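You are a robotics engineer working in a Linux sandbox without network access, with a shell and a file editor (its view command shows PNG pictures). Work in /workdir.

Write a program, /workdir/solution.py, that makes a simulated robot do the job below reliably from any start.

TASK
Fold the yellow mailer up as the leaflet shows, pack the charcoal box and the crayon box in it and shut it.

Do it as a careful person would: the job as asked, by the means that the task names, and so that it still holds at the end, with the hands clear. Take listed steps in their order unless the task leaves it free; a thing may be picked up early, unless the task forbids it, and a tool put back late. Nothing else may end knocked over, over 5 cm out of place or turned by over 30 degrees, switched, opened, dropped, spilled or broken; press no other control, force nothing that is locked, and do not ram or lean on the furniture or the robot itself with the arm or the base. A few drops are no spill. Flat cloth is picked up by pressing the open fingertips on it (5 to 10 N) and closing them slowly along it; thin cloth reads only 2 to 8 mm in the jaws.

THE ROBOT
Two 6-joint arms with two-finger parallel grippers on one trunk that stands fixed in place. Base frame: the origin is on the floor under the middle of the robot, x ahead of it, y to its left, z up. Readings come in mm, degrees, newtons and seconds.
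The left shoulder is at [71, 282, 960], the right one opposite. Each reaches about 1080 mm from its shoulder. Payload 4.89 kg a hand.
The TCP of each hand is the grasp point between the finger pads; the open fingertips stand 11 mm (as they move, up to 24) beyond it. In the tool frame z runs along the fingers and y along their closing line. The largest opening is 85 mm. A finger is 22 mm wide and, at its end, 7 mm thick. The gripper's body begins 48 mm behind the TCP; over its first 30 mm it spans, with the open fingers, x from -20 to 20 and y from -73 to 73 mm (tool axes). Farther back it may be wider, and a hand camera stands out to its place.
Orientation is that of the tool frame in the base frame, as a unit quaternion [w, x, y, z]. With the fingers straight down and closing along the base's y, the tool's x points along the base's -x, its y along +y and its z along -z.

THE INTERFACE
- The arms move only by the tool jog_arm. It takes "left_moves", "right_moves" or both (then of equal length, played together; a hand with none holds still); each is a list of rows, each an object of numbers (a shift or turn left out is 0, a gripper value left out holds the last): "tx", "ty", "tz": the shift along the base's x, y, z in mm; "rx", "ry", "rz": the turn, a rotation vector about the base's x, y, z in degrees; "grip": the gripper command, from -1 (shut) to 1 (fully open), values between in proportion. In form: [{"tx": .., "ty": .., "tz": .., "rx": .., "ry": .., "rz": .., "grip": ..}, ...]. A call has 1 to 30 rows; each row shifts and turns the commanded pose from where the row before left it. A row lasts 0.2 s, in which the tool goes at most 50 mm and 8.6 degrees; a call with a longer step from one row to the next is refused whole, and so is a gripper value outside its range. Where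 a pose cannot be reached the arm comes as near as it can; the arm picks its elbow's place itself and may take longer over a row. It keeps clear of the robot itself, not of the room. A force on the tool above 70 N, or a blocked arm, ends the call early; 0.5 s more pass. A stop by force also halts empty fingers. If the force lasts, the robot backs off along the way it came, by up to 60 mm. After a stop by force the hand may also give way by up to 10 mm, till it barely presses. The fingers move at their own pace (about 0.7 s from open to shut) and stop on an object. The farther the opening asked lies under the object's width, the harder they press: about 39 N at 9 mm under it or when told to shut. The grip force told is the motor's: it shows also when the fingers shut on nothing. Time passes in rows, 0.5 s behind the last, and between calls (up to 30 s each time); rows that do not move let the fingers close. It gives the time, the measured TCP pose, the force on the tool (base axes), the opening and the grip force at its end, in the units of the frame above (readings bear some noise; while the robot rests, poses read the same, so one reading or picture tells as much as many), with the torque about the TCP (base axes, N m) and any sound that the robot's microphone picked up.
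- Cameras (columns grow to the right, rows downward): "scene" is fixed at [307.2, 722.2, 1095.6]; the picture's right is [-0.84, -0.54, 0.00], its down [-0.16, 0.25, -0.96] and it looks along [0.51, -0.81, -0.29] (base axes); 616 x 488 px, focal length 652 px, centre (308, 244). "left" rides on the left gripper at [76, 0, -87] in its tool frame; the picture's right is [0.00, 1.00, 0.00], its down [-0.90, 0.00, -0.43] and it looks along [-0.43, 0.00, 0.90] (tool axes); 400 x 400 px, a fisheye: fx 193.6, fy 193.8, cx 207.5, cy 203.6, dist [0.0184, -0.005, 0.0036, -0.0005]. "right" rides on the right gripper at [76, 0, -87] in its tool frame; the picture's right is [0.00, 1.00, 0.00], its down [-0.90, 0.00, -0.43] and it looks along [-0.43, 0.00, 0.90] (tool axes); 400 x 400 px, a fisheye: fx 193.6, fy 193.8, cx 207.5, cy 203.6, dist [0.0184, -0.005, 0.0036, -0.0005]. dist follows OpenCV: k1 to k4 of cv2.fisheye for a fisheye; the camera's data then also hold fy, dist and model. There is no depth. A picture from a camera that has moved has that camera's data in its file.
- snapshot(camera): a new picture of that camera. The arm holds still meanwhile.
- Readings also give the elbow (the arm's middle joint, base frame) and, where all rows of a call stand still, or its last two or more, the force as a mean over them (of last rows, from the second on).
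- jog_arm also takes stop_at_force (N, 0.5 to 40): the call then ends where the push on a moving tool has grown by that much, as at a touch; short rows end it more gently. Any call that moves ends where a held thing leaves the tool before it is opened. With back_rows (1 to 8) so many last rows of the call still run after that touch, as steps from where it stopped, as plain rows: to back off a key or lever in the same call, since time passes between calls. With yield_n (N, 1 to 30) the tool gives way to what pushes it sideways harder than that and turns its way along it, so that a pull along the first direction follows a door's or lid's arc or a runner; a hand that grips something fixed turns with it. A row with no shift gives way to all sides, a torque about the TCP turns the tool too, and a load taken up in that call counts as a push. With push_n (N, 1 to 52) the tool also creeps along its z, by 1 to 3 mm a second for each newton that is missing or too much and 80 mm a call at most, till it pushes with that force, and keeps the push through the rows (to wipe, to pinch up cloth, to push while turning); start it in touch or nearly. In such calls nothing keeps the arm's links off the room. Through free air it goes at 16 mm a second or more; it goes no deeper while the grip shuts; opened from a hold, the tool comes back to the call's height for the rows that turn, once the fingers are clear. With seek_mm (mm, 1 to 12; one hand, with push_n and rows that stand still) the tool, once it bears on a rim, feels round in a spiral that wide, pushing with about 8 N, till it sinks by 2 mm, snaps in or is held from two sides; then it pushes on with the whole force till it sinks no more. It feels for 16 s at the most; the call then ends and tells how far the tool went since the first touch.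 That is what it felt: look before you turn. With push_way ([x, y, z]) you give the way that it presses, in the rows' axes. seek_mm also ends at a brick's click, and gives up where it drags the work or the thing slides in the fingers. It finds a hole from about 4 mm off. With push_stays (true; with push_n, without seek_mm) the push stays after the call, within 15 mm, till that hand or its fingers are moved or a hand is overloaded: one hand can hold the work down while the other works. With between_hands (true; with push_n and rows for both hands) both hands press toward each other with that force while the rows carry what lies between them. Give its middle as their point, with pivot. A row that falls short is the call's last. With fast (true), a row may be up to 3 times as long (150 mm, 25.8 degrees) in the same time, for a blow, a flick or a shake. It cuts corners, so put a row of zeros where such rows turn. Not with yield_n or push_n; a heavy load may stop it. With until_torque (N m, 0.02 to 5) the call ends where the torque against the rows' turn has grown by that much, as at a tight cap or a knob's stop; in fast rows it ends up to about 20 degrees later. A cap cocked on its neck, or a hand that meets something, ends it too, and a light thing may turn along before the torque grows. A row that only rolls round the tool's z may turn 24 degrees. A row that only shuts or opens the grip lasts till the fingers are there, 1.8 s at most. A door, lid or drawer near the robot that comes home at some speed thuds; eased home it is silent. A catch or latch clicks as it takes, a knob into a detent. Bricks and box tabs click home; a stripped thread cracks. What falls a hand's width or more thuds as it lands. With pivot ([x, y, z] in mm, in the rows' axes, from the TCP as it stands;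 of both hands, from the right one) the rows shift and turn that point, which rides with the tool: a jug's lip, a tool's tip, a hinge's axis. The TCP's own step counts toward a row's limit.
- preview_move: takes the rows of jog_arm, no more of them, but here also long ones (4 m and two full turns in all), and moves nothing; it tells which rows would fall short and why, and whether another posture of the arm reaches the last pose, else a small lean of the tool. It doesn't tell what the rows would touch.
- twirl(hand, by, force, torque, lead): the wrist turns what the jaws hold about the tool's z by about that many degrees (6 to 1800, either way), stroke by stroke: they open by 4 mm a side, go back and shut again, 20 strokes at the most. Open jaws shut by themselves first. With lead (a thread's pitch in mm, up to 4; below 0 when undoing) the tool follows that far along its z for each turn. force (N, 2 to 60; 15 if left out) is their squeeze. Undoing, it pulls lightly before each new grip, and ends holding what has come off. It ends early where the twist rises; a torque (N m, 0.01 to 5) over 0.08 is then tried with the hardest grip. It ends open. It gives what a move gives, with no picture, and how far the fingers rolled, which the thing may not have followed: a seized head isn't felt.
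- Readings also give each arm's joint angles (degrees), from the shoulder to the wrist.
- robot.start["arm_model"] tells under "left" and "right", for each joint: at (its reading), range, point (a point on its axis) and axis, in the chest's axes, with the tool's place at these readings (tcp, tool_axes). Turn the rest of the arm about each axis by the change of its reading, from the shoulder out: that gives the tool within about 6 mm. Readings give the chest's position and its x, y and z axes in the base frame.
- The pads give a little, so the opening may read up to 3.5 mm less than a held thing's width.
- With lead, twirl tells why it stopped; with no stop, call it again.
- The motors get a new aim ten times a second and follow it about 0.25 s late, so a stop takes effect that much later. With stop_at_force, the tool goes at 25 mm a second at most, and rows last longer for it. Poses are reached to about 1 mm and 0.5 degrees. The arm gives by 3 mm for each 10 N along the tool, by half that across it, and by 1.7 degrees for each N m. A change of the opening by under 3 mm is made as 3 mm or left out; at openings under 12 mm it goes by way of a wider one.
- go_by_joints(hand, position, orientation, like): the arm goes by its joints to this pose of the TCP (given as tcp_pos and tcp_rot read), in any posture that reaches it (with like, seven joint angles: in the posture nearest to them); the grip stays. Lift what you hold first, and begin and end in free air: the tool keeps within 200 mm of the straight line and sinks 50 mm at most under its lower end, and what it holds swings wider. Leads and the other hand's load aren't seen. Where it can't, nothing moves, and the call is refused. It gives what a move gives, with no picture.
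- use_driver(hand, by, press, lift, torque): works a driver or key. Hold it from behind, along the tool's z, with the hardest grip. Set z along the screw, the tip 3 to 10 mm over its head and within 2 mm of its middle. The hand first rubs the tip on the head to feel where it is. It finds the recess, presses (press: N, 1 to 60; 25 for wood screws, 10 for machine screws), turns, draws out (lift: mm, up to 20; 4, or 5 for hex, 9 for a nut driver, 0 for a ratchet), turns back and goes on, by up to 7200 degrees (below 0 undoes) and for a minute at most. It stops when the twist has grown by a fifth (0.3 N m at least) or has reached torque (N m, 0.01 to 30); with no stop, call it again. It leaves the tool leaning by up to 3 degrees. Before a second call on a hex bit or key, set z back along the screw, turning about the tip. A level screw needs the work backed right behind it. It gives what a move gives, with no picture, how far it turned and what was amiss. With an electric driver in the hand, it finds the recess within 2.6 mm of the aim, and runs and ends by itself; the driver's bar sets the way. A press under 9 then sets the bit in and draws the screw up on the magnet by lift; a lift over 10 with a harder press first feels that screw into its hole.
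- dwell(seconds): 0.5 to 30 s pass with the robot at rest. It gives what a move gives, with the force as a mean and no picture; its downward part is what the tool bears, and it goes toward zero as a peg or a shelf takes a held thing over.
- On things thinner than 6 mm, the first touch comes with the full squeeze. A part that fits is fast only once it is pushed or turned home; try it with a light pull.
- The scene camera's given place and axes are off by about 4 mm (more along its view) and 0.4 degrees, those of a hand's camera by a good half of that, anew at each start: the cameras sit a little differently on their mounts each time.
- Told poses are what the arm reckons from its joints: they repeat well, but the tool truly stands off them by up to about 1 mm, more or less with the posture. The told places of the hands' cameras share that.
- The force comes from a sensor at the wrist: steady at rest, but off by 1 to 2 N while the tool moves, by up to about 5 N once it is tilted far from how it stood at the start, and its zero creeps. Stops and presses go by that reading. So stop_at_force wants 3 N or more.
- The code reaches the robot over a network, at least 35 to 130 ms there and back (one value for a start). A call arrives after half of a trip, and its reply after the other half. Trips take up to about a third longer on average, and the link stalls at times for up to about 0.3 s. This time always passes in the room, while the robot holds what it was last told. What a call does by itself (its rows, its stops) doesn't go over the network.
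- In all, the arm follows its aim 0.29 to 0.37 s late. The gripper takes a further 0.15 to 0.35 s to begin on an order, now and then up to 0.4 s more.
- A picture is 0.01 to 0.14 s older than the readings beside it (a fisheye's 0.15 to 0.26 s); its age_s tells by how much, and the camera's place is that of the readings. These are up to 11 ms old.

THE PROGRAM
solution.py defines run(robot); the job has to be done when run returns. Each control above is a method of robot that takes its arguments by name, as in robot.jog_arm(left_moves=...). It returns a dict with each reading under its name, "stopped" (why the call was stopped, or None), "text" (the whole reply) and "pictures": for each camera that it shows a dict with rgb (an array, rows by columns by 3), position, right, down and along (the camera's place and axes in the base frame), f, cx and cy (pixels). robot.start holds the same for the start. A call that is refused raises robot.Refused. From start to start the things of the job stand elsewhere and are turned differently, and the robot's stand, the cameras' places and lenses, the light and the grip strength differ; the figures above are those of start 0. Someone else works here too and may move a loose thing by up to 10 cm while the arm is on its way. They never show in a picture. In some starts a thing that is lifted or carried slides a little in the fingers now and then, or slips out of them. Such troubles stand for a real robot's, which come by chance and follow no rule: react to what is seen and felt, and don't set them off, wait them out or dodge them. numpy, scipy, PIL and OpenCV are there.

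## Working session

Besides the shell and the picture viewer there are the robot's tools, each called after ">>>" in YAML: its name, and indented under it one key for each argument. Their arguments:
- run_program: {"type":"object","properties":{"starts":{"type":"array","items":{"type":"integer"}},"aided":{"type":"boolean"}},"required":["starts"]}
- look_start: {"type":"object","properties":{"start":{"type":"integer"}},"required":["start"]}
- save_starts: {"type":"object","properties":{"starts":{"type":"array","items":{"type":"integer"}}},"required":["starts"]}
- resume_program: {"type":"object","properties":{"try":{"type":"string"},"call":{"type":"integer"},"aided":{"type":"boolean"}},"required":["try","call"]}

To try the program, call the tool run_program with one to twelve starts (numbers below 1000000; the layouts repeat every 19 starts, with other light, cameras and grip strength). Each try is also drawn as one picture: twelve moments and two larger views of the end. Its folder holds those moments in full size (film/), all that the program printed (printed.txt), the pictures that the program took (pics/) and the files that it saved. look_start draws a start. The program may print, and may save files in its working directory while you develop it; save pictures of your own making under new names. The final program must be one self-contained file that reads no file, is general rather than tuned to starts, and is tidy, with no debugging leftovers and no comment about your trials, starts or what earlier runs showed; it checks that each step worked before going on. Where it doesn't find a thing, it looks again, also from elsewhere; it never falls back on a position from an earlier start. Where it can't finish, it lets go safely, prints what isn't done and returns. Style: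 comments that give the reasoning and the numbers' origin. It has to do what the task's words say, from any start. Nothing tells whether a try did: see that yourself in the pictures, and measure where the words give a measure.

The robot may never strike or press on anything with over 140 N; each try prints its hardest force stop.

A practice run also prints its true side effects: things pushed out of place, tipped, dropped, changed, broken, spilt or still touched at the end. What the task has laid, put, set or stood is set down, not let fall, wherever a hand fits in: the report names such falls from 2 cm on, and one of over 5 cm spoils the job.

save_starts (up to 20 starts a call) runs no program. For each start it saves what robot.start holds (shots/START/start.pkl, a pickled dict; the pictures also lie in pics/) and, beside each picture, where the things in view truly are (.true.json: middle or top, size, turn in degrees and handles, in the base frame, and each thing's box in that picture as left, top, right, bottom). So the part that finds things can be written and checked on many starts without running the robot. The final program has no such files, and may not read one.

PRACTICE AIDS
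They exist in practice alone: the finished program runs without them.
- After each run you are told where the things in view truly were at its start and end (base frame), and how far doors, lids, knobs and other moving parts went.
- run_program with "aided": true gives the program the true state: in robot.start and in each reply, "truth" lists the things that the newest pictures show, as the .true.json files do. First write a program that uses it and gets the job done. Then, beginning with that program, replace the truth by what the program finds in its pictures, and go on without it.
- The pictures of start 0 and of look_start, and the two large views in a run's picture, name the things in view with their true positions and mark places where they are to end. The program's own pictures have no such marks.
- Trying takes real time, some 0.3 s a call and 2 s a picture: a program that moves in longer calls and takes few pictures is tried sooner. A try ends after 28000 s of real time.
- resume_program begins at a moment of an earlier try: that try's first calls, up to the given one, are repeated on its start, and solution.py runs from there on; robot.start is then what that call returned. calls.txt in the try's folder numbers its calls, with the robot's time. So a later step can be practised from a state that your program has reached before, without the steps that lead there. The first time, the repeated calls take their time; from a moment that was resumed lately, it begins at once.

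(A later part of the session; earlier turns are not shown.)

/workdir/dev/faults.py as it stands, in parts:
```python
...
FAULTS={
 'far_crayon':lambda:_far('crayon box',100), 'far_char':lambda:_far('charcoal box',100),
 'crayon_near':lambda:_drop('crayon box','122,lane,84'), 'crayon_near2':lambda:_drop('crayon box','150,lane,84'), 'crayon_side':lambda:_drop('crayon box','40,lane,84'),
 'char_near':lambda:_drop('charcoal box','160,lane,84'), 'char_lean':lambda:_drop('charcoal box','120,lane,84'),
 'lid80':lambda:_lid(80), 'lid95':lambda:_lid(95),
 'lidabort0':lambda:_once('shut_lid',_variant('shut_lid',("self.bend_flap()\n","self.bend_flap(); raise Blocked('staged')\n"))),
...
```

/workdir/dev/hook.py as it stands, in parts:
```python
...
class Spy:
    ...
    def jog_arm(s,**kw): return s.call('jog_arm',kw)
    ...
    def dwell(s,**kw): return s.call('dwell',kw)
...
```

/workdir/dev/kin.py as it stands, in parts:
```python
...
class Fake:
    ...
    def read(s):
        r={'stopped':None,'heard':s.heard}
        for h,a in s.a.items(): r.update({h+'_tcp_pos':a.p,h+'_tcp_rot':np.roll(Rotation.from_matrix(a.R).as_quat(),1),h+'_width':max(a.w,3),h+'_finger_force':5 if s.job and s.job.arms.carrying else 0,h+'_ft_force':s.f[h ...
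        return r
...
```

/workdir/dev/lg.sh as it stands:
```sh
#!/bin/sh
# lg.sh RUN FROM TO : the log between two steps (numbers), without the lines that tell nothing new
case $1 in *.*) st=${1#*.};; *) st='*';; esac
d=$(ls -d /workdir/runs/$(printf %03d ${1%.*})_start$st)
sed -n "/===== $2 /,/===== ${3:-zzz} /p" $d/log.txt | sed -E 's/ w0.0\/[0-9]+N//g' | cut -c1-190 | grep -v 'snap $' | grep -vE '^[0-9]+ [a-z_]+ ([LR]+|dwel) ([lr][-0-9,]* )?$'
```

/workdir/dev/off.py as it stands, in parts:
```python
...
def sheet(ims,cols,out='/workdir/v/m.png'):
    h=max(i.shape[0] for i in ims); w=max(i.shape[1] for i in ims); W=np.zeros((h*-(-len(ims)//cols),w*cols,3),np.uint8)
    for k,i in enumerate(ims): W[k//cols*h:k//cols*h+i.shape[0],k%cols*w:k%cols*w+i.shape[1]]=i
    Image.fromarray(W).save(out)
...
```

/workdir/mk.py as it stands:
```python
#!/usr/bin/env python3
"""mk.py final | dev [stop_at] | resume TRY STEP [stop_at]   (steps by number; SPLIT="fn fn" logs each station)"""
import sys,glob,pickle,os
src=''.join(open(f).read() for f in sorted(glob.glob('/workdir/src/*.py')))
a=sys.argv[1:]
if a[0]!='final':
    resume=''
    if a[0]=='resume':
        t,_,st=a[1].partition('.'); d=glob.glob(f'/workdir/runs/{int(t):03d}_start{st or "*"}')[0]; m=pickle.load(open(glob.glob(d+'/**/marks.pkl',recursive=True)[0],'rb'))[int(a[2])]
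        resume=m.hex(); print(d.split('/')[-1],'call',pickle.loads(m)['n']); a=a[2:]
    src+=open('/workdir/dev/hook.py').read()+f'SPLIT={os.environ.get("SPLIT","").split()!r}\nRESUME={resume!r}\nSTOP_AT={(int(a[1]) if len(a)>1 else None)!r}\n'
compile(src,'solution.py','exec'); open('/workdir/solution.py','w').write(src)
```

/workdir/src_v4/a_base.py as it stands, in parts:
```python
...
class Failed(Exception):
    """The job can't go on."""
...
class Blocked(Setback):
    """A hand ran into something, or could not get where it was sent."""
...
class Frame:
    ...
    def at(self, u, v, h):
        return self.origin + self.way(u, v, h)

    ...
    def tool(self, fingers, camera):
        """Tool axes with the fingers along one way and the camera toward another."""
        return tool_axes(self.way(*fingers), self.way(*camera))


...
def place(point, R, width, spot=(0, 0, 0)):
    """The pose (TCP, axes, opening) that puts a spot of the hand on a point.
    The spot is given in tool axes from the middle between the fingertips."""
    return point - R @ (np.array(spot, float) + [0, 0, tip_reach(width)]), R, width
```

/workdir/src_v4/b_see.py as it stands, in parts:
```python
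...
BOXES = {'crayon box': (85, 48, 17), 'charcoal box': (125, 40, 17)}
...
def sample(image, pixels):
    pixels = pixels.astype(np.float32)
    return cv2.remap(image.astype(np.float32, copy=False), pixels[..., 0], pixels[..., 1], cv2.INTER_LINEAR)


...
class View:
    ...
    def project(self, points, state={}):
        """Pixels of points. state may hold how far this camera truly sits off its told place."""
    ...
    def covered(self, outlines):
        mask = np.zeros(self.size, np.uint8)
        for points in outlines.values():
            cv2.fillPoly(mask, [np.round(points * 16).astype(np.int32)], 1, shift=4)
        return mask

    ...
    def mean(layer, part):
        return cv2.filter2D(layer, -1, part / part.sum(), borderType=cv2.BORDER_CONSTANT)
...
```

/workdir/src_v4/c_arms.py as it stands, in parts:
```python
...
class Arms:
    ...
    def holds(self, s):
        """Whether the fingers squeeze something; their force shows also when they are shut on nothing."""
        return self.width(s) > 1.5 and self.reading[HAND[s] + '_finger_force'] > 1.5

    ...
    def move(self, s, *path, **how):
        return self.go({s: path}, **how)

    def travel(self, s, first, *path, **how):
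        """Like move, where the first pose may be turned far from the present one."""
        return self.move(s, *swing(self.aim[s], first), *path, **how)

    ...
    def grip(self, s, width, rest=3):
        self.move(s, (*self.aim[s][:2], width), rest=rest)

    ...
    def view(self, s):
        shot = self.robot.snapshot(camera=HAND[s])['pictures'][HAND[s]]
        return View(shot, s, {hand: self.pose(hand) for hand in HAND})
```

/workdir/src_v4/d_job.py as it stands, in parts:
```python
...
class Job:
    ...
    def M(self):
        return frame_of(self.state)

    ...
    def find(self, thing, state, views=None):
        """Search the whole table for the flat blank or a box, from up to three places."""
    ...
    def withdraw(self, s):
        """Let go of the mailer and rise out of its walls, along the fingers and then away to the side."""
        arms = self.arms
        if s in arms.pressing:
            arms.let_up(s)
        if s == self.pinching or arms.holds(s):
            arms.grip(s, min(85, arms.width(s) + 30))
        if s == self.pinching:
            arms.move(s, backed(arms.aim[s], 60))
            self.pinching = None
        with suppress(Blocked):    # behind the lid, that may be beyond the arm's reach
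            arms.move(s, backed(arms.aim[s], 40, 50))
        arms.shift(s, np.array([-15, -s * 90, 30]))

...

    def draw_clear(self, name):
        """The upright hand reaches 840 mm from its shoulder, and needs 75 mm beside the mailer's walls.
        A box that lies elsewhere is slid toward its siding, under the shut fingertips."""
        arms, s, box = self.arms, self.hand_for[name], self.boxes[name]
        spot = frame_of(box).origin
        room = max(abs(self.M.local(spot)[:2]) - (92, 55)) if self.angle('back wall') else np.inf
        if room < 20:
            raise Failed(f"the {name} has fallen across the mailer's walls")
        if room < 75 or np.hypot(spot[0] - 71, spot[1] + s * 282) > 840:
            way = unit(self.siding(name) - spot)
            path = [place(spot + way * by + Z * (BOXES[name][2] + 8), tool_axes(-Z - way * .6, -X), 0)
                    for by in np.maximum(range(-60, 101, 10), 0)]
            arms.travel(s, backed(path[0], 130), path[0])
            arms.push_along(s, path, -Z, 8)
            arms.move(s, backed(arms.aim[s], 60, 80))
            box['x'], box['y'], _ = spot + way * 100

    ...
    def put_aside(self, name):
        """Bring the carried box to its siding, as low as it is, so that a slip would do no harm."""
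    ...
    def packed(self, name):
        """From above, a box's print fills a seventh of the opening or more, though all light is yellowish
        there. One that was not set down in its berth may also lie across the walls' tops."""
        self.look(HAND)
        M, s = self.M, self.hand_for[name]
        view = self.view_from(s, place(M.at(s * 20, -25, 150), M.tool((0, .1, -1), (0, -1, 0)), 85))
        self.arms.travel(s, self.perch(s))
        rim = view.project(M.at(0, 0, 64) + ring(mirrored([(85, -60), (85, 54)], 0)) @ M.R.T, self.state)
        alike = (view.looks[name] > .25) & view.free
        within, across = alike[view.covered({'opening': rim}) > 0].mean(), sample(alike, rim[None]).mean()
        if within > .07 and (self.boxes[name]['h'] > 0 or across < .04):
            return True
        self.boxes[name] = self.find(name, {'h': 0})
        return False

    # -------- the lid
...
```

View /workdir/v/m.png

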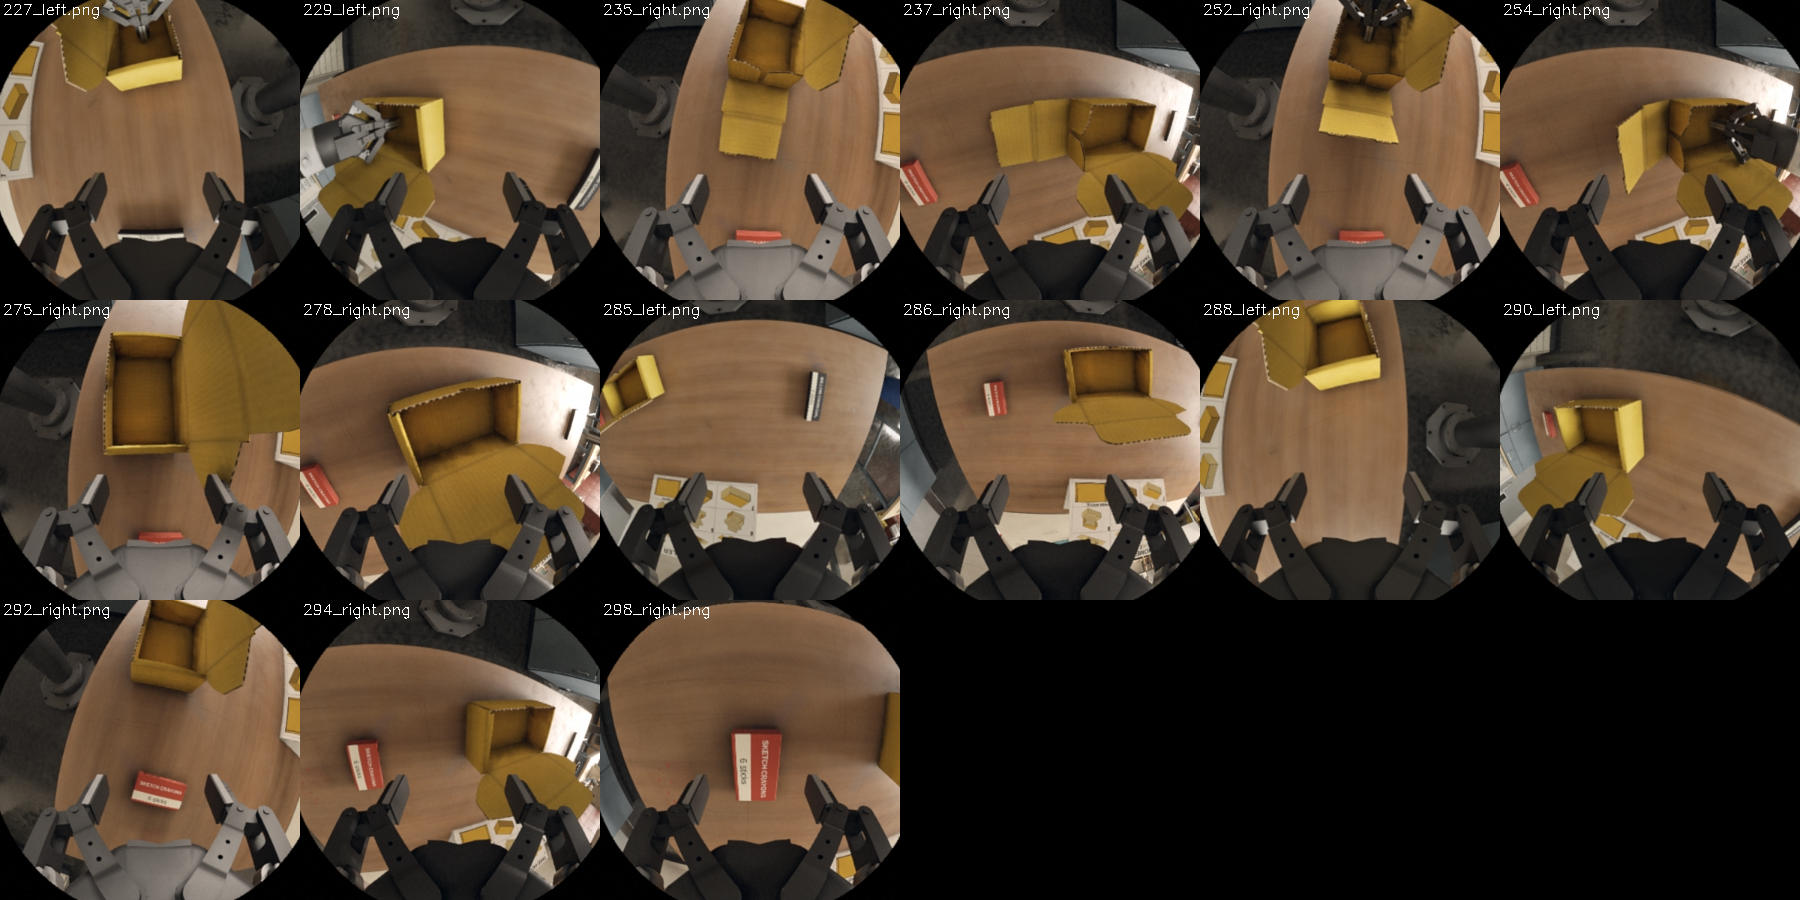

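```bash
cd /workdir && cat dev/hook.py && ./mk.py dev 11 && python3 - <<'E'
exec(open('/workdir/dev/off.py').read())
d='/workdir/runs/062_start5009/pics/'
sheet([np.array(Image.open(d+f).convert('RGB')) for f in ('318_right.png','343_left.png')],2)
E
```

```text
# ======== development hook (not part of the final program) ========
import pickle, sys, time, traceback
np.set_printoptions(precision=1, suppress=True, linewidth=200)
SHORT={'front wall':'F','back wall':'B','lid':'lid','tuck flap':'tuck'}
for sd,k in(('left','L'),('right','R')):
    for n,a in(('front ear','fe'),('back ear','be'),('outer wall','o'),('wall top','t'),('inner wall','i'),('lid wing','w')): SHORT[sd+' '+n]=k+a
class Spy:
    def __init__(s,robot,n):
        s.r=robot; s.start=robot.start; s.Refused=robot.Refused; s.n=n; s.T={}; s.said={}; s.out=open('log.txt','w'); s.job=None; s.views=[]; s.see(robot.start)
    def see(s,rep):
        for t in rep.get('truth') or []: s.T[t['name'].replace('yellow mailer ','')]=dict(t,n=s.n)
    def where(s):
        f=sys._getframe(3); o=[]
        while f:
            if isinstance(f.f_locals.get('self'),Job) and f.f_code.co_name[0] not in'<_': o.append(f.f_code.co_name)
            f=f.f_back
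        return o[0] if o else ''
    def call(s,name,kw):
        rep=getattr(s.r,name)(**kw); s.n+=1; s.see(rep)
        now={SHORT[k]:str(round(t['now'])) for k,t in s.T.items() if k in SHORT}
        m=s.T.get('yellow mailer')
        if m: now['@']="%d,%d,%d"%(*m['centre'][:2],m['yaw'])+(f",t{m['tilt']}" if m['tilt'] else '')
        for b in BOXES:
            if b in s.T: now[b[:2]]="%d,%d,%d,%d"%(*s.T[b]['centre'],s.T[b]['yaw'])+(f",t{s.T[b]['tilt']}" if s.T[b]['tilt'] else '')
        for sd,k in(('left','L'),('right','R')):
            a=[s.T.get(sd+' '+n,{}).get('now') for n in('outer wall','wall top','inner wall')]
            if None not in a and sum(a)>235:
                q=(90.8,1.5)+61*ray(a[0])+6.7*ray(a[0]+a[1])+62.5*ray(sum(a)); now[k+'tab']='%.0f,%.1f'%tuple(q)
        new=' '.join(f'{k}={v}' for k,v in sorted(now.items()) if s.said.get(k)!=v); s.said=now
        o=[str(s.n),s.where()]
        if name=='jog_arm':
            hs=[h for h in('left','right') if h+'_moves' in kw]; o.append(''.join(h[0].upper() for h in hs))
            for h in hs:
                if rep[h+'_finger_force']>1.5: o.append('w%.1f/%.0fN'%(rep[h+'_width'],rep[h+'_finger_force']))
        else: o.append(name[:4])
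        if name!='snapshot':
            R=rot(Z,-90)
            for h in('left','right'):
                f=R.T@np.array(rep[h+'_ft_force'])
                if abs(f).max()>2.5: o.append(h[0]+','.join(str(int(round(x))) for x in f))
        o.append(new)
        if rep.get('heard'): o.append('HEARD '+str(rep['heard']))
        if rep.get('stopped'): o.append('STOP '+rep['stopped'][:90])
        if name=='jog_arm':
            o+=['TEXT '+l[:110] for l in rep['text'].split('\n')[1:] if any(k in l for k in('short','reach','limit'))]
        s.say(*o); return rep
    def say(s,*o): s.out.write(' '.join(map(str,o))+'\n'); s.out.flush()
    def jog_arm(s,**kw): return s.call('jog_arm',kw)
    def snapshot(s,**kw): return s.call('snapshot',kw)
    def dwell(s,**kw): return s.call('dwell',kw)
SPY=None
_fit=fit
def fit(views,thing,state,spread):
    if sys._getframe(1).f_code.co_name=='<listcomp>' or (sys._getframe(1).f_code.co_name=='measure' and len(spread)==3): return _fit(views,thing,state,spread)
    out=_fit(views,thing,state,spread); x,share=out; T=SPY.T; t=T.get('yellow mailer' if thing=='mailer' else thing)
    o=['   FIT',thing[:6],'%.2f'%share,'%.1f,%.1f,%.1f'%(x['x'],x['y'],x['yaw'])]
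    if t: o.append('err %.1f,%.1f,%.1f'%(x['x']-t['centre'][0],x['y']-t['centre'][1],wrap(x['yaw']-t['yaw'],360 if thing=='mailer' else 180)))
    for k in spread:
        if k in SHORT and (spread[k]>5 or (k in T and abs(x[k]-T[k]['now'])>5)): o.append('%s=%.0f'%(SHORT[k],x[k])+('(%+.0f)'%(x[k]-T[k]['now']) if k in T else ''))
    if (LEFT,0) in spread: o.append(np.array([x[s,i] for s in HAND for i in range(6)]).round(2).tolist())
    SPY.say(*o)
    for v in views:
        if not hasattr(v,'png'): v.png=cv2.imencode('.png',v.shot['rgb'])[1]
    SPY.views.append(dict(n=SPY.n,thing=thing,before=dict(state),after=dict(x),spread=spread,share=share,truth=dict(T),step=SPY.step,
        views=[dict(shot={**v.shot,'rgb':v.png},hand=v.hand,poses=v.poses) for v in views]))
    return out
_init=View.__init__
def _keep(self,shot,hand,poses): _init(self,shot,hand,poses); self.poses=poses
View.__init__=_keep
_view=Arms.view
def _viewkeep(self,s):
    v=_view(self,s); f=sys._getframe(2)
    if f.f_code.co_name in('packed','lid_is_shut'):
        job=f.f_locals['self']; EXTRA.append(dict(n=SPY.n,what=f.f_code.co_name,thing=f.f_locals.get('name'),after=dict(job.state),truth=dict(SPY.T),step=SPY.step,views=[dict(shot={**v.shot,'rgb':cv2.imencode('.png',v.shot['rgb'])[1]},hand=v.hand,poses=v.poses)]))
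        if f.f_code.co_name=='lid_is_shut': SPY.say('   LID',[int(v.overlap('mailer',{**job.state,'lid':a})-v.overlap('mailer',{**job.state,'lid':90})) for a in range(74,95,4)])
    return v
Arms.view=_viewkeep; EXTRA=[]
_search=search
def search(views,thing,state):
    out=_search(views,thing,state); SPY.say('   SEARCH',thing[:6],'%.2f'%out[0],out[1]['x'],out[1]['y']); return out
_go=Arms.go
def _split(self,paths,speed=40,turn=8,rest=0,**how):
    how.update(speed=speed,turn=turn)
    f=sys._getframe(1); names=[]
    while f: names.append(f.f_code.co_name); f=f.f_back
    n=len(next(iter(paths.values())))
    if not(set(SPLIT)&set(names[:3])) or n>9 or 'travel' in names[:3] or names[0]=='go': return _go(self,paths,rest=rest,**how)
    for i in range(n): r=_go(self,{s:p[i:i+1] for s,p in paths.items()},rest=rest if i==n-1 else 0,**how)
    return r
Arms.go=_split
class Halt(BaseException): pass
_run=run
def run(robot):
    global SPY
    saved=pickle.loads(bytes.fromhex(RESUME)) if RESUME else None
    SPY=Spy(robot,saved['n'] if saved else 0); SPY.step=-1; marks={}; t0=time.time(); tries={}
    insist,find_all=Job.insist,Job.find_all
    def _find_all(job):
        if saved: job.__dict__.update(saved['job']); job.arms.__dict__.update(saved['arms'])
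        else: find_all(job)
    def _insist(job,words,act,check):
        SPY.step+=1; k=SPY.step
        if saved and k<saved['step']: return
        marks[k]=pickle.dumps(dict(n=SPY.n,step=k,job={k:v for k,v in job.__dict__.items() if k!='arms'},arms={k:v for k,v in job.arms.__dict__.items() if k not in('robot','reading')}))
        SPY.say('=====',k,words,SPY.n)
        if k==STOP_AT: raise Halt
        def _act():
            tries[k]=tries.get(k,0)+1
            if tries[k]>1: SPY.say('--- AGAIN',words)
            try: act()
            except Setback as e: SPY.say('--- SETBACK',e); raise
        insist(job,words,_act,check)
    Job.insist,Job.find_all=_insist,_find_all
    try: _run(SPY)
    except Halt: pass
    except Exception: SPY.say(traceback.format_exc()); print(traceback.format_exc()[-600:])
    finally:
        Job.insist,Job.find_all=insist,find_all; pickle.dump(marks,open('marks.pkl','wb')); pickle.dump(SPY.views,open('fits.pkl','wb')); pickle.dump(EXTRA,open('extra.pkl','wb'))
        print('calls',SPY.n,'real %.0fs'%(time.time()-t0),'step',SPY.step,'again',{k:n for k,n in tries.items() if n>1})
```

View /workdir/v/m.png

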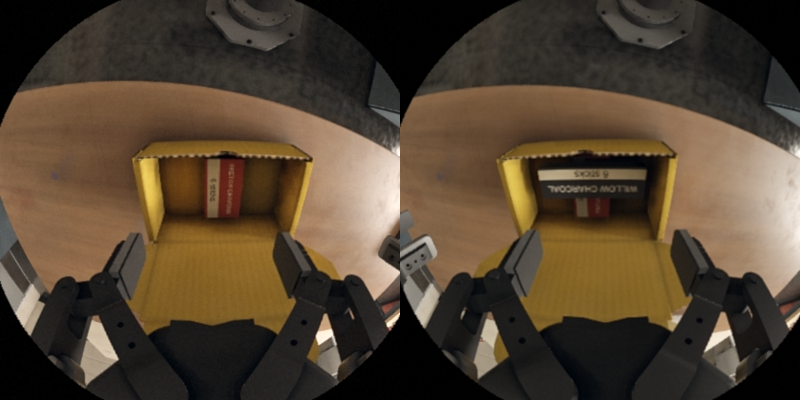

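>>> run_program:
  starts: [5009]
  aided: true

```text
start 5009: the program ran to its end; ended at 562 s after 235 calls; force stops 0; side effects: kit box is still touched; kit box lid is still touched; picture: runs/063_start5009/film.png
truly, at the start (base frame, mm): yellow mailer middle [634.0, 36.0, 741.0], turned -97.0 degrees; charcoal box middle [817.0, 216.0, 748.0], turned -14.0 degrees; yellow mailer inside top [638.0, 35.0, 743.0], turned -97.0 degrees; crayon box middle [790.0, -199.0, 748.0], turned 34.0 degrees; yellow mailer right inner wall middle [611.0, -152.0, 741.0], turned to 0.0 degrees (shut 90.0, open 0.0); yellow mailer right wall top middle [615.0, -119.0, 741.0], turned to 0.0 degrees (shut 90.0, open 0.0); yellow mailer right outer wall middle [619.0, -85.0, 741.0], turned to -0.0 degrees (shut 90.0, open 0.0); yellow mailer left inner wall middle [658.0, 223.0, 741.0], turned to 0.0 degrees (shut 90.0, open 0.0); yellow mailer right front ear middle [538.0, -64.0, 741.0], turned to -0.0 degrees (shut 90.0, open 0.0); yellow mailer right back ear middle [703.0, -85.0, 741.0], turned to 0.0 degrees (shut 90.0, open 0.0); yellow mailer left wall top middle [654.0, 190.0, 741.0], turned to 0.0 degrees (shut 90.0, open 0.0); yellow mailer right lid wing middle [788.0, -87.0, 741.0], turned to 0.0 degrees (shut 90.0, open 0.0); yellow mailer left outer wall middle [650.0, 156.0, 741.0], turned to -0.0 degrees (shut 90.0, open 0.0); yellow mailer left back ear middle [731.0, 135.0, 741.0], turned to 0.0 degrees (shut 90.0, open 0.0); yellow mailer front wall middle [551.0, 46.0, 741.0], turned to 0.0 degrees (shut 90.0, open 0.0); yellow mailer back wall middle [718.0, 25.0, 741.0], turned to -0.0 degrees (shut 90.0, open 0.0)
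truly, at the end (base frame, mm): yellow mailer middle [653.0, 4.0, 741.0], turned -89.0 degrees; charcoal box middle [690.0, 380.0, 748.0], turned 0.0 degrees; yellow mailer inside top [657.0, 4.0, 743.0], turned -89.0 degrees; crayon box middle [690.0, -380.0, 748.0], turned 0.0 degrees; yellow mailer front wall middle [599.0, 3.0, 772.0], turned to 89.3 degrees (shut 90.0, open 0.0); yellow mailer left inner wall middle [652.0, 88.0, 774.0], turned to 98.8 degrees (shut 90.0, open 0.0); yellow mailer back wall middle [708.0, 5.0, 772.0], turned to 89.0 degrees (shut 90.0, open 0.0); yellow mailer left outer wall middle [652.0, 95.0, 772.0], turned to 89.6 degrees (shut 90.0, open 0.0); yellow mailer left wall top middle [652.0, 92.0, 803.0], turned to 80.5 degrees (shut 90.0, open 0.0); yellow mailer lid middle [710.0, 5.0, 855.0], turned to -0.3 degrees (shut 90.0, open 0.0); yellow mailer right inner wall middle [655.0, -80.0, 774.0], turned to 98.7 degrees (shut 90.0, open 0.0); yellow mailer right lid wing middle [710.0, -97.0, 855.0], turned to 3.8 degrees (shut 90.0, open 0.0); yellow mailer right front ear middle [624.0, -84.0, 771.0], turned to 89.5 degrees (shut 90.0, open 0.0); yellow mailer right outer wall middle [655.0, -87.0, 772.0], turned to 89.6 degrees (shut 90.0, open 0.0); yellow mailer right wall top middle [655.0, -83.0, 803.0], turned to 80.5 degrees (shut 90.0, open 0.0); yellow mailer left lid wing middle [708.0, 107.0, 855.0], turned to 0.1 degrees (shut 90.0, open 0.0)
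truly, parts that move: yellow mailer right inner wall turns from 90 (shut) to 0 (open) degrees: 0 at the start, 0 to 103.6 on the way, 98.7 at the end; yellow mailer right wall top turns from 90 (shut) to 0 (open) degrees: 0 at the start, -1 to 99.4 on the way, 80.5 at the end; yellow mailer right outer wall turns from 90 (shut) to 0 (open) degrees: -0 at the start, -0 to 90.4 on the way, 89.6 at the end; yellow mailer left inner wall turns from 90 (shut) to 0 (open) degrees: 0 at the start, 0 to 111.3 on the way, 98.8 at the end; yellow mailer right front ear turns from 90 (shut) to 0 (open) degrees: -0 at the start, -9.8 to 149.9 on the way, 89.5 at the end; yellow mailer right back ear turns from 90 (shut) to 0 (open) degrees: 0 at the start, -10.7 to 150.9 on the way, 89.5 at the end; yellow mailer left wall top turns from 90 (shut) to 0 (open) degrees: 0 at the start, 0 to 81.7 on the way, 80.5 at the end; yellow mailer right lid wing turns from 90 (shut) to 0 (open) degrees: 0 at the start, -19.9 to 50.9 on the way, 3.8 at the end
calls 235 real 808s step 11 again {}
```

```bash
cd /workdir && dev/lg.sh 63.5009 9 11; awk 'NR>=211 && NR<=235' runs/063_start5009/calls.txt | tr '\n' ';'
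```

```text
===== 9 raise the right side 188
189 withdraw R @=651,3,-90
   FIT mailer 0.93 652.3,4.3,270.1 err 1.3,1.3,0.1 Lfe=83(-7)
200 lift_edge R l-3,-6,26 r1,-3,6 
201 lift_edge R l-3,-7,26 r6,1,2 
202 lift_edge R l-3,-6,26 r7,1,1 @=652,3,-90 Ri=8 Rt=7
203 lift_edge R l-3,-6,26 r6,-1,4 Ri=41 Rt=13
204 lift_edge R l-3,-6,26 Ri=15 Rt=-1
205 get_under R l-3,-6,26 r4,-2,3 
206 raise_side R l-3,-6,24 r5,-3,2 Ri=27 Ro=61 Rt=7
207 raise_side R l-3,-6,25 r4,-2,2 Ri=17 Rt=1
   FIT mailer 0.84 652.8,5.6,269.9 err 0.8,2.6,-0.1 Lfe=83(-7) Rbe=92(+5) Ro=28(-33) Rt=3(+2) Ri=14(-4)
===== 10 roll in the right wall 211
212 curl_in R l-3,-7,26 r4,-2,3 
213 curl_in R l-2,-6,26 r6,-1,2 Rfe=88 Ri=22 Ro=72 Rt=5
214 curl_in R l-3,-6,26 r8,-1,3 Rfe=90 Ri=30 Ro=90 Rt=12
215 curl_in R w20.5/2N l-3,-5,25 r8,-3,12 Rbe=90 Ri=39 Rt=19
216 curl_in R w25.0/3N l-3,-6,25 r8,-1,11 Ri=41 Rt=38
217 curl_in R w25.6/5N l-3,-5,26 r6,-2,12 Rt=59
218 curl_in R w18.2/6N l-3,-5,25 r6,-2,10 Ri=37 Rt=99
219 curl_in R w33.6/5N l-3,-5,25 r6,0,5 Ri=52 Rtab=54,6.5
220 roll_side R w28.8/3N l-4,-3,26 r3,2,-2 @=653,4,-89 Ri=57 Rtab=59,4.0 STOP stopped in row 8 (right hand): the held thing left the tool; the commanded pose is now the
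221 roll_side R w28.2/4N l-4,-3,25 r9,2,10 
222 roll_side R w24.3/5N l-4,-2,25 r7,2,7 Ri=64 Rt=96 Rtab=62,3.0
223 roll_side R w22.4/14N l-4,-3,25 r5,3,3 Ri=73 Rt=89 Rtab=65,2.9
224 roll_side R w19.2/20N l-4,-3,25 r1,3,-2 Ri=87 Rt=80 Rtab=70,2.8
225 roll_side R w9.9/4N l-4,-5,25 r4,2,-2 Ri=104 Rt=77 Rtab=85,1.5
226 roll_side R w9.6/25N l-4,-4,25 r4,0,8 Ri=103
227 roll_side R w9.6/25N l-4,-4,24 r7,1,18 Rtab=85,1.4
228 roll_side R w9.6/25N l-4,-3,24 r8,0,28 Ri=100 Rt=80 Rtab=85,1.1 HEARD click, click
229 roll_side R w9.6/25N l-5,-5,25 r4,1,0 B=89 F=89
230 roll_side R l-4,-5,25 Ri=99 Rtab=83,1.2
231 roll_side R l-5,-5,25 r1,1,-3 
234 view_from R l-4,-5,25 r3,0,1 
   FIT mailer 0.87 654.8,7.3,270.0 err 1.8,3.3,-1.0 Lfe=83(-7) Ro=90(-0) Rt=82(+1) Ri=97(-2)
===== 11 pack the crayon box 235
211 511.9 s snapshot;212 514.6 s jog_arm;213 519.1 s jog_arm;214 521.8 s jog_arm;215 522.9 s jog_arm;216 524.8 s jog_arm;217 525.9 s jog_arm;218 528.7 s jog_arm;219 532.8 s jog_arm;220 535.5 s jog_arm;221 537.0 s jog_arm;222 539.3 s jog_arm;223 540.9 s jog_arm;224 542.4 s jog_arm;225 544.7 s jog_arm;226 546.2 s jog_arm;227 547.8 s jog_arm;228 549.4 s jog_arm;229 551.0 s jog_arm;230 553.5 s jog_arm;231 555.1 s jog_arm;232 558.9 s jog_arm;233 559.0 s snapshot;234 562.4 s jog_arm;235 562.5 s snapshot;
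```

```bash
cd /workdir && cat > solution.py <<'E'
def run(robot):
    def say(tag,r):
        print(tag,r.get('stopped'),'| L',r['left_tcp_pos'],r['left_ft_force'],'| R',r['right_tcp_pos'],r['right_ft_force'],'w',r['right_width'],r['right_finger_force'],r.get('heard'))
        print('   ',[(t['name'].replace('yellow mailer ',''),t.get('now'),t['centre']) for t in r.get('truth') or [] if t['name'] in('yellow mailer','yellow mailer right inner wall','yellow mailer right outer wall')])
    say('224',robot.start)
    say('letup',robot.jog_arm(left_moves=[dict(tz=8),dict(tz=8),dict(tz=10),dict(tz=0)]))
    say('wait',robot.dwell(seconds=1))
E
```

```text
(no output)
```

>>> resume_program:
  try: "062_start5009"
  call: 224
  aided: true

```text
start 5009: the program ran to its end; ended at 539 s after 2 calls; force stops 1, the hardest at 70 N; side effects: kit box right side is still touched; kit box right inner is still touched; picture: runs/064_start5009/film.png
truly, at the start (base frame, mm): yellow mailer middle [634.0, 36.0, 741.0], turned -97.0 degrees; charcoal box middle [817.0, 216.0, 748.0], turned -14.0 degrees; yellow mailer inside top [638.0, 35.0, 743.0], turned -97.0 degrees; crayon box middle [790.0, -199.0, 748.0], turned 34.0 degrees; yellow mailer right inner wall middle [611.0, -152.0, 741.0], turned to 0.0 degrees (shut 90.0, open 0.0); yellow mailer right wall top middle [615.0, -119.0, 741.0], turned to 0.0 degrees (shut 90.0, open 0.0); yellow mailer right outer wall middle [619.0, -85.0, 741.0], turned to -0.0 degrees (shut 90.0, open 0.0); yellow mailer left inner wall middle [658.0, 223.0, 741.0], turned to 0.0 degrees (shut 90.0, open 0.0); yellow mailer right front ear middle [538.0, -64.0, 741.0], turned to -0.0 degrees (shut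 90.0, open 0.0); yellow mailer right back ear middle [703.0, -85.0, 741.0], turned to 0.0 degrees (shut 90.0, open 0.0); yellow mailer left wall top middle [654.0, 190.0, 741.0], turned to 0.0 degrees (shut 90.0, open 0.0); yellow mailer right lid wing middle [788.0, -87.0, 741.0], turned to 0.0 degrees (shut 90.0, open 0.0); yellow mailer left outer wall middle [650.0, 156.0, 741.0], turned to -0.0 degrees (shut 90.0, open 0.0); yellow mailer left back ear middle [731.0, 135.0, 741.0], turned to 0.0 degrees (shut 90.0, open 0.0); yellow mailer front wall middle [551.0, 46.0, 741.0], turned to 0.0 degrees (shut 90.0, open 0.0); yellow mailer back wall middle [718.0, 25.0, 741.0], turned to -0.0 degrees (shut 90.0, open 0.0)
truly, at the end (base frame, mm): yellow mailer middle [654.0, 9.0, 742.0], turned -90.0 degrees; charcoal box middle [690.0, 380.0, 748.0], turned 0.0 degrees; yellow mailer inside top [658.0, 9.0, 743.0], turned -90.0 degrees; crayon box middle [691.0, -380.0, 748.0], turned 0.0 degrees; yellow mailer right inner wall middle [655.0, -75.0, 774.0], turned to 98.8 degrees (shut 90.0, open 0.0); yellow mailer right outer wall middle [655.0, -82.0, 772.0], turned to 89.6 degrees (shut 90.0, open 0.0); yellow mailer right wall top middle [655.0, -78.0, 803.0], turned to 80.4 degrees (shut 90.0, open 0.0); yellow mailer right back ear middle [685.0, -78.0, 771.0], turned to 89.5 degrees (shut 90.0, open 0.0); yellow mailer right front ear middle [624.0, -78.0, 771.0], turned to 89.5 degrees (shut 90.0, open 0.0); yellow mailer front wall middle [600.0, 9.0, 772.0], turned to 89.1 degrees (shut 90.0, open 0.0); yellow mailer left inner wall middle [654.0, 93.0, 773.0], turned to 97.0 degrees (shut 90.0, open 0.0); yellow mailer back wall middle [709.0,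 9.0, 772.0], turned to 89.0 degrees (shut 90.0, open 0.0); yellow mailer left wall top middle [654.0, 97.0, 803.0], turned to 82.3 degrees (shut 90.0, open 0.0); yellow mailer left outer wall middle [654.0, 100.0, 772.0], turned to 89.6 degrees (shut 90.0, open 0.0); yellow mailer left front ear middle [624.0, 97.0, 771.0], turned to 89.5 degrees (shut 90.0, open 0.0); yellow mailer left back ear middle [685.0, 97.0, 771.0], turned to 89.5 degrees (shut 90.0, open 0.0)
truly, parts that move: yellow mailer right inner wall turns from 90 (shut) to 0 (open) degrees: 0 at the start, 0 to 107.1 on the way, 98.8 at the end; yellow mailer right wall top turns from 90 (shut) to 0 (open) degrees: 0 at the start, -0.1 to 99.2 on the way, 80.4 at the end; yellow mailer right outer wall turns from 90 (shut) to 0 (open) degrees: -0 at the start, -0 to 90.4 on the way, 89.6 at the end; yellow mailer left inner wall turns from 90 (shut) to 0 (open) degrees: 0 at the start, 0 to 111.1 on the way, 97 at the end; yellow mailer right front ear turns from 90 (shut) to 0 (open) degrees: -0 at the start, -11.5 to 150.9 on the way, 89.5 at the end; yellow mailer right back ear turns from 90 (shut) to 0 (open) degrees: 0 at the start, -10.9 to 150 on the way, 89.5 at the end; yellow mailer left wall top turns from 90 (shut) to 0 (open) degrees: 0 at the start, -0.6 to 83.5 on the way, 82.3 at the end; yellow mailer right lid wing turns from 90 (shut) to 0 (open) degrees: 0 at the start, -19.4 to 49.6 on the way, 3.8 at the end
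224 stopped in row 2 (left hand): the force on the tool passed its limit at 70 N (the readings are from after the stop); the commanded pose is now the measured one | L [650.6, 31.1, 768.4] [-1.3, 1.7, 2.8] | R [655.3, -79.4, 787.8] [0.7, -4.2, -0.3] w 9.6 32.7 None
    [('yellow mailer', None, [654.0, 8.0, 741.0]), ('right inner wall', 107.1, [654.0, -76.0, 774.0]), ('right outer wall', 89.9, [654.0, -83.0, 772.0])]
letup stopped in row 2 (right hand): the held thing left the tool; the commanded pose is now the measured one | L [650.6, 31.1, 781.9] [-0.3, 0.6, -0.3] | R [655.5, -78.1, 786.9] [0.9, -0.9, -2.3] w 10.2 0.2 click, click
    [('yellow mailer', None, [654.0, 9.0, 741.0]), ('right inner wall', 98.8, [654.0, -75.0, 774.0]), ('right outer wall', 89.6, [654.0, -82.0, 772.0])]
wait None | L [650.6, 31.0, 782.1] [-0.2, 0.8, -0.1] | R [655.6, -78.1, 787.0] [0.9, -0.9, -2.4] w 10.2 0.8 None
    [('yellow mailer', None, [654.0, 9.0, 742.0]), ('right inner wall', 98.8, [655.0, -75.0, 774.0]), ('right outer wall', 89.6, [655.0, -82.0, 772.0])]
```

```bash
cd /workdir && python3 - <<'E'
p='src/d_job.py'; s=open(p).read()
def rep(a,b):
    global s
    assert s.count(a)==1,a
    s=s.replace(a,b)
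rep("""        if s == self.pinching or arms.holds(s):
            arms.grip(s, min(85, arms.width(s) + 30))
""","""        if 1.5 < arms.width(s) < 55:                   # card may stand between the pads, also without a squeeze
            arms.grip(s, arms.width(s) + 30)
""")
rep("""        if room < 20:
            raise Failed(f"the {name} has fallen across the mailer's walls")
        if room < 75 or""","""        if room < 10:
            self.take_off_wall(name, spot)
        elif room < 75 or""")
rep("""    def draw_clear(self, name):""",'''    def take_off_wall(self, name, spot):
        """Take a box that leans across a side wall just over the wall's top (66 mm), and put it aside.
        It turns level between the pads as its lower end meets the table."""
        arms, s, width = self.arms, self.hand_for[name], BOXES[name][1]

        def over(h, opening):
            return place(spot + Z * h, self.M.tool(-Z, (s, 0, 0)), opening)
        arms.travel(s, over(140, width + 30))
        if arms.move(s, over(68, width + 30), speed=5, touch=5):
            raise Blocked(f'the fingers came down on the {name}')
        arms.move(s, over(68, width + 6), over(68, width - 4), rest=4)
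        arms.carrying = s
        arms.move(s, over(145, width - 4), speed=10)
        self.put_aside(name)

    def draw_clear(self, name):''')
rep("""        there. One that was not set down in its berth may also lie across the walls' tops.""","""        there. One that was not set down in its berth may also lean across the side wall.""")
rep("""        within, across = alike[view.covered({'opening': rim}) > 0].mean(), sample(alike, rim[None]).mean()
        if within > .07 and (self.boxes[name]['h'] > 0 or across < .04):
            return True
        self.boxes[name] = self.find(name, {'h': 0})
        return False
""","""        wall = np.array([M.at(s * 88, v, 66) for v in range(-52, 52)])
        hidden = wall[sample(alike, view.project(wall[None], self.state))[0] > .5]
        if self.boxes[name]['h'] == 0 and len(hidden) > 25:
            self.boxes[name].update(zip('xy', np.median(hidden, 0)))
        elif alike[view.covered({'opening': rim}) > 0].mean() > .07:
            return True
        else:
            self.boxes[name] = self.find(name, {'h': 0})
        return False
""")
open(p,'w').write(s)
E
cat dev/faults.py dev/mkf.py; grep -n "pinching" src/d_job.py
```

```text
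# ======== staged mishaps for practising recovery (dev only) ========
import textwrap
def _variant(fn,*subs):
    src=textwrap.dedent(SOURCES[fn])
    for a,b in subs:
        assert a in src,a
        src=src.replace(a,b)
    g={}; exec(src,globals(),g); return g[fn]
def _once(fn,bad,when=lambda *a:True):
    good=getattr(Job,fn); used=[]
    def f(job,*a):
        if not used and when(*a): used.append(1); SPY.say('--- STAGED',fn,a); return bad(job,*a)
        return good(job,*a)
    f.__name__=fn; setattr(Job,fn,f)
def _drop(name,*path):
    body=f"""arms.travel(s, hand(230, lane, 22), hand(185, lane, 84), {', '.join('hand(%s)'%p for p in path)}, speed=25, rest=1)
    arms.carrying = None; arms.grip(s, width + 10); arms.grip(s, width - 4); raise Slipped('staged')
    arms.travel(s, hand(230, lane, 22)"""
    _once('pack',_variant('pack',("arms.travel(s, hand(230, lane, 22)",body)),lambda n:n==name)
def _lid(flap):
    _once('shut_lid',_variant('shut_lid',("((50, 44), (65, 40), (80, 36), (95, 32), (105, 30), (118, 29))",f"[q for q in ((50, 44), (65, 40), (80, 36), (95, 32), (105, 30)) if q[0]<={flap}]"),("astride(lid, 118, 29)",f"astride(lid, {flap}, r)")))
def _shove(fn,side,by,turn):
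    good=getattr(Job,fn)
    def bad(job,s):
        good(job,s); a=job.arms; h=-s; a.let_up(h); a.shift(h,-Z*18,speed=3,touch=12); a.shift(h,-Z*2); p,R,w=a.aim[h]
        a.move(h,(p+by,rot(Z,turn)@R,w),speed=8); a.bear_down(h,25)
    _once(fn,bad,lambda s:s==side)
def _far(name,by):
    good=Job.park
    def bad(job,n):
        a=job.arms; s=job.hand_for[n]; spot=frame_of(job.boxes[n]).origin
        path=[place(spot+X*b+Z*25,tool_axes(-Z+X*.6,-X),0) for b in np.maximum(range(-60,by+1,10),0)]
        a.travel(s,backed(path[0],130),path[0]); a.push_along(s,path,-Z,8); a.move(s,backed(a.aim[s],90,60)); good(job,n)
    _once('park',bad,lambda n:n==name)
FAULTS={
 'far_crayon':lambda:_far('crayon box',100), 'far_char':lambda:_far('charcoal box',100),
 'crayon_near':lambda:_drop('crayon box','122,lane,84'), 'crayon_near2':lambda:_drop('crayon box','150,lane,84'), 'crayon_side':lambda:_drop('crayon box','40,lane,84'),
 'char_near':lambda:_drop('charcoal box','160,lane,84'), 'char_lean':lambda:_drop('charcoal box','120,lane,84'),
 'lid80':lambda:_lid(80), 'lid95':lambda:_lid(95),
 'lidabort0':lambda:_once('shut_lid',_variant('shut_lid',("self.bend_flap()\n","self.bend_flap(); raise Blocked('staged')\n"))),
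 'lidabort48':lambda:_once('shut_lid',_variant('shut_lid',("if arms.width(LEFT) > arms.aim[LEFT][2] + 8:","if flap == 80:"))),
 'lidabort66':lambda:_once('shut_lid',_variant('shut_lid',("width = arms.aim[LEFT][2]\n","raise Blocked('staged')\n"))),
 'crayon_front':lambda:_drop('crayon box','0,lane,84'), 'crayon_berth':lambda:_drop('crayon box','0,lane,84','0,v,84','0,v,60'),
 'crayon_wall':lambda:_drop('crayon box','100,lane,84'),
 'char_front':lambda:_drop('charcoal box','0,lane,84'), 'char_out':lambda:_drop('charcoal box','170,lane,84'),
 'char_wall':lambda:_drop('charcoal box','60,lane,84'),
 'none':lambda:None, 'char_berth':lambda:_drop('charcoal box','0,lane,84','0,v,84','0,v,60'),
 'char_back':lambda:_once('pack',_variant('pack',("        self.set_down(s, 11)"[4:],"    raise Blocked('staged')"),("berth['h'] + 14","80")),lambda n:n=='charcoal box'),
 'lidajar':lambda:_once('shut_lid',_variant('shut_lid',("(75, 83, 88, 92, 95)","(75, 80)"),("on_lid(80, 80, -8, 30)","on_lid(70, 80, -8, 30)"))),
 'lidajar86':lambda:_once('shut_lid',_variant('shut_lid',("(75, 83, 88, 92, 95)","(75, 80, 86)"),("on_lid(80, 80, -8, 30)","on_lid(70, 80, -8, 30)"))),
 'shove':lambda:_shove('ears',LEFT,np.array([25,55,0.]),10),
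}
_run2=run
def run(robot):
    m=[t for t in robot.start['truth'] if t['name']=='yellow mailer'][0]['centre']
    name=min(PLAN,key=lambda q:np.hypot(q[0]-m[0],q[1]-m[1]))[2]; print('STAGED',name)
    keep=dict(Job.__dict__); FAULTS[name](); globals()['STOP_AT']=2 if name[:3]=='far' else None
    try: _run2(robot)
    finally:
        for k in('pack','shut_lid','ears','park'): setattr(Job,k,keep[k])
#!/usr/bin/env python3
"""mkf.py FAULT0 FAULT1 ... : append staged mishaps to the built solution.py, one per layout 0.."""
import sys,json,glob,ast
src=open('/workdir/solution.py').read(); plan=[]
for i,f in enumerate(sys.argv[1:]):
    if f=='-': continue
    t=[t for t in json.load(open(glob.glob(f'/workdir/shots/{i}/pics/000_scene.true.json')[0]))['things'] if t['name']=='yellow mailer'][0]
    plan.append((*t['centre'][:2],f))
L=src.splitlines(True); S={}
for c in ast.parse(src).body:
    if isinstance(c,ast.ClassDef) and c.name=='Job':
        for n in c.body:
            if isinstance(n,ast.FunctionDef) and n.name in('pack','shut_lid'): S[n.name]=''.join(L[n.lineno-1:n.end_lineno])
src+=f'SOURCES={S!r}\nPLAN={plan!r}\n'+open('/workdir/dev/faults.py').read()
g={}; exec(compile(src,'solution.py','exec'),g)
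for f in g['FAULTS'].values(): f()
open('/workdir/solution.py','w').write(src); print(plan)
61:        self.pinching = None       # the hand that holds the upright lid
152:        if s == self.pinching:
154:            self.pinching = None
666:        if self.pinching == s:
672:        self.pinching = s
684:        if self.pinching == s:
711:        if not self.pinching:      # after a miss the lid hangs half open; the lower pad lifts it by the flap's edge
717:            self.pinching = LEFT
727:        self.pinching = None
```

```bash
cd /workdir && python3 - <<'E'
p='dev/faults.py'; s=open(p).read()
s=s.replace("_run2=run\n","""for _u in range(0,190):
    FAULTS[f'ch{_u}']=partial(_drop,'charcoal box',f'{_u},lane,84'); FAULTS[f'cr{_u}']=partial(_drop,'crayon box',f'{_u},lane,84')
_run2=run
""")
s=s.replace("globals()['STOP_AT']=2 if name[:3]=='far' else None","globals()['STOP_AT']=2 if name[:3]=='far' else STOP_AT")
open(p,'w').write(s)
E
./mk.py dev && python3 dev/mkf.py ch30 ch50 ch72 ch88 ch105 ch125 ch145 cr62 cr75 cr87 cr96 cr110
```

```text
[(758.0, -20.0, 'ch30'), (630.0, 72.0, 'ch50'), (717.0, -40.0, 'ch72'), (711.0, 14.0, 'ch88'), (650.0, -6.0, 'ch105'), (698.0, 84.0, 'ch125'), (707.0, 52.0, 'ch145'), (631.0, 43.0, 'cr62'), (677.0, 42.0, 'cr75'), (691.0, 82.0, 'cr87'), (772.0, -80.0, 'cr96'), (665.0, -51.0, 'cr110')]
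```

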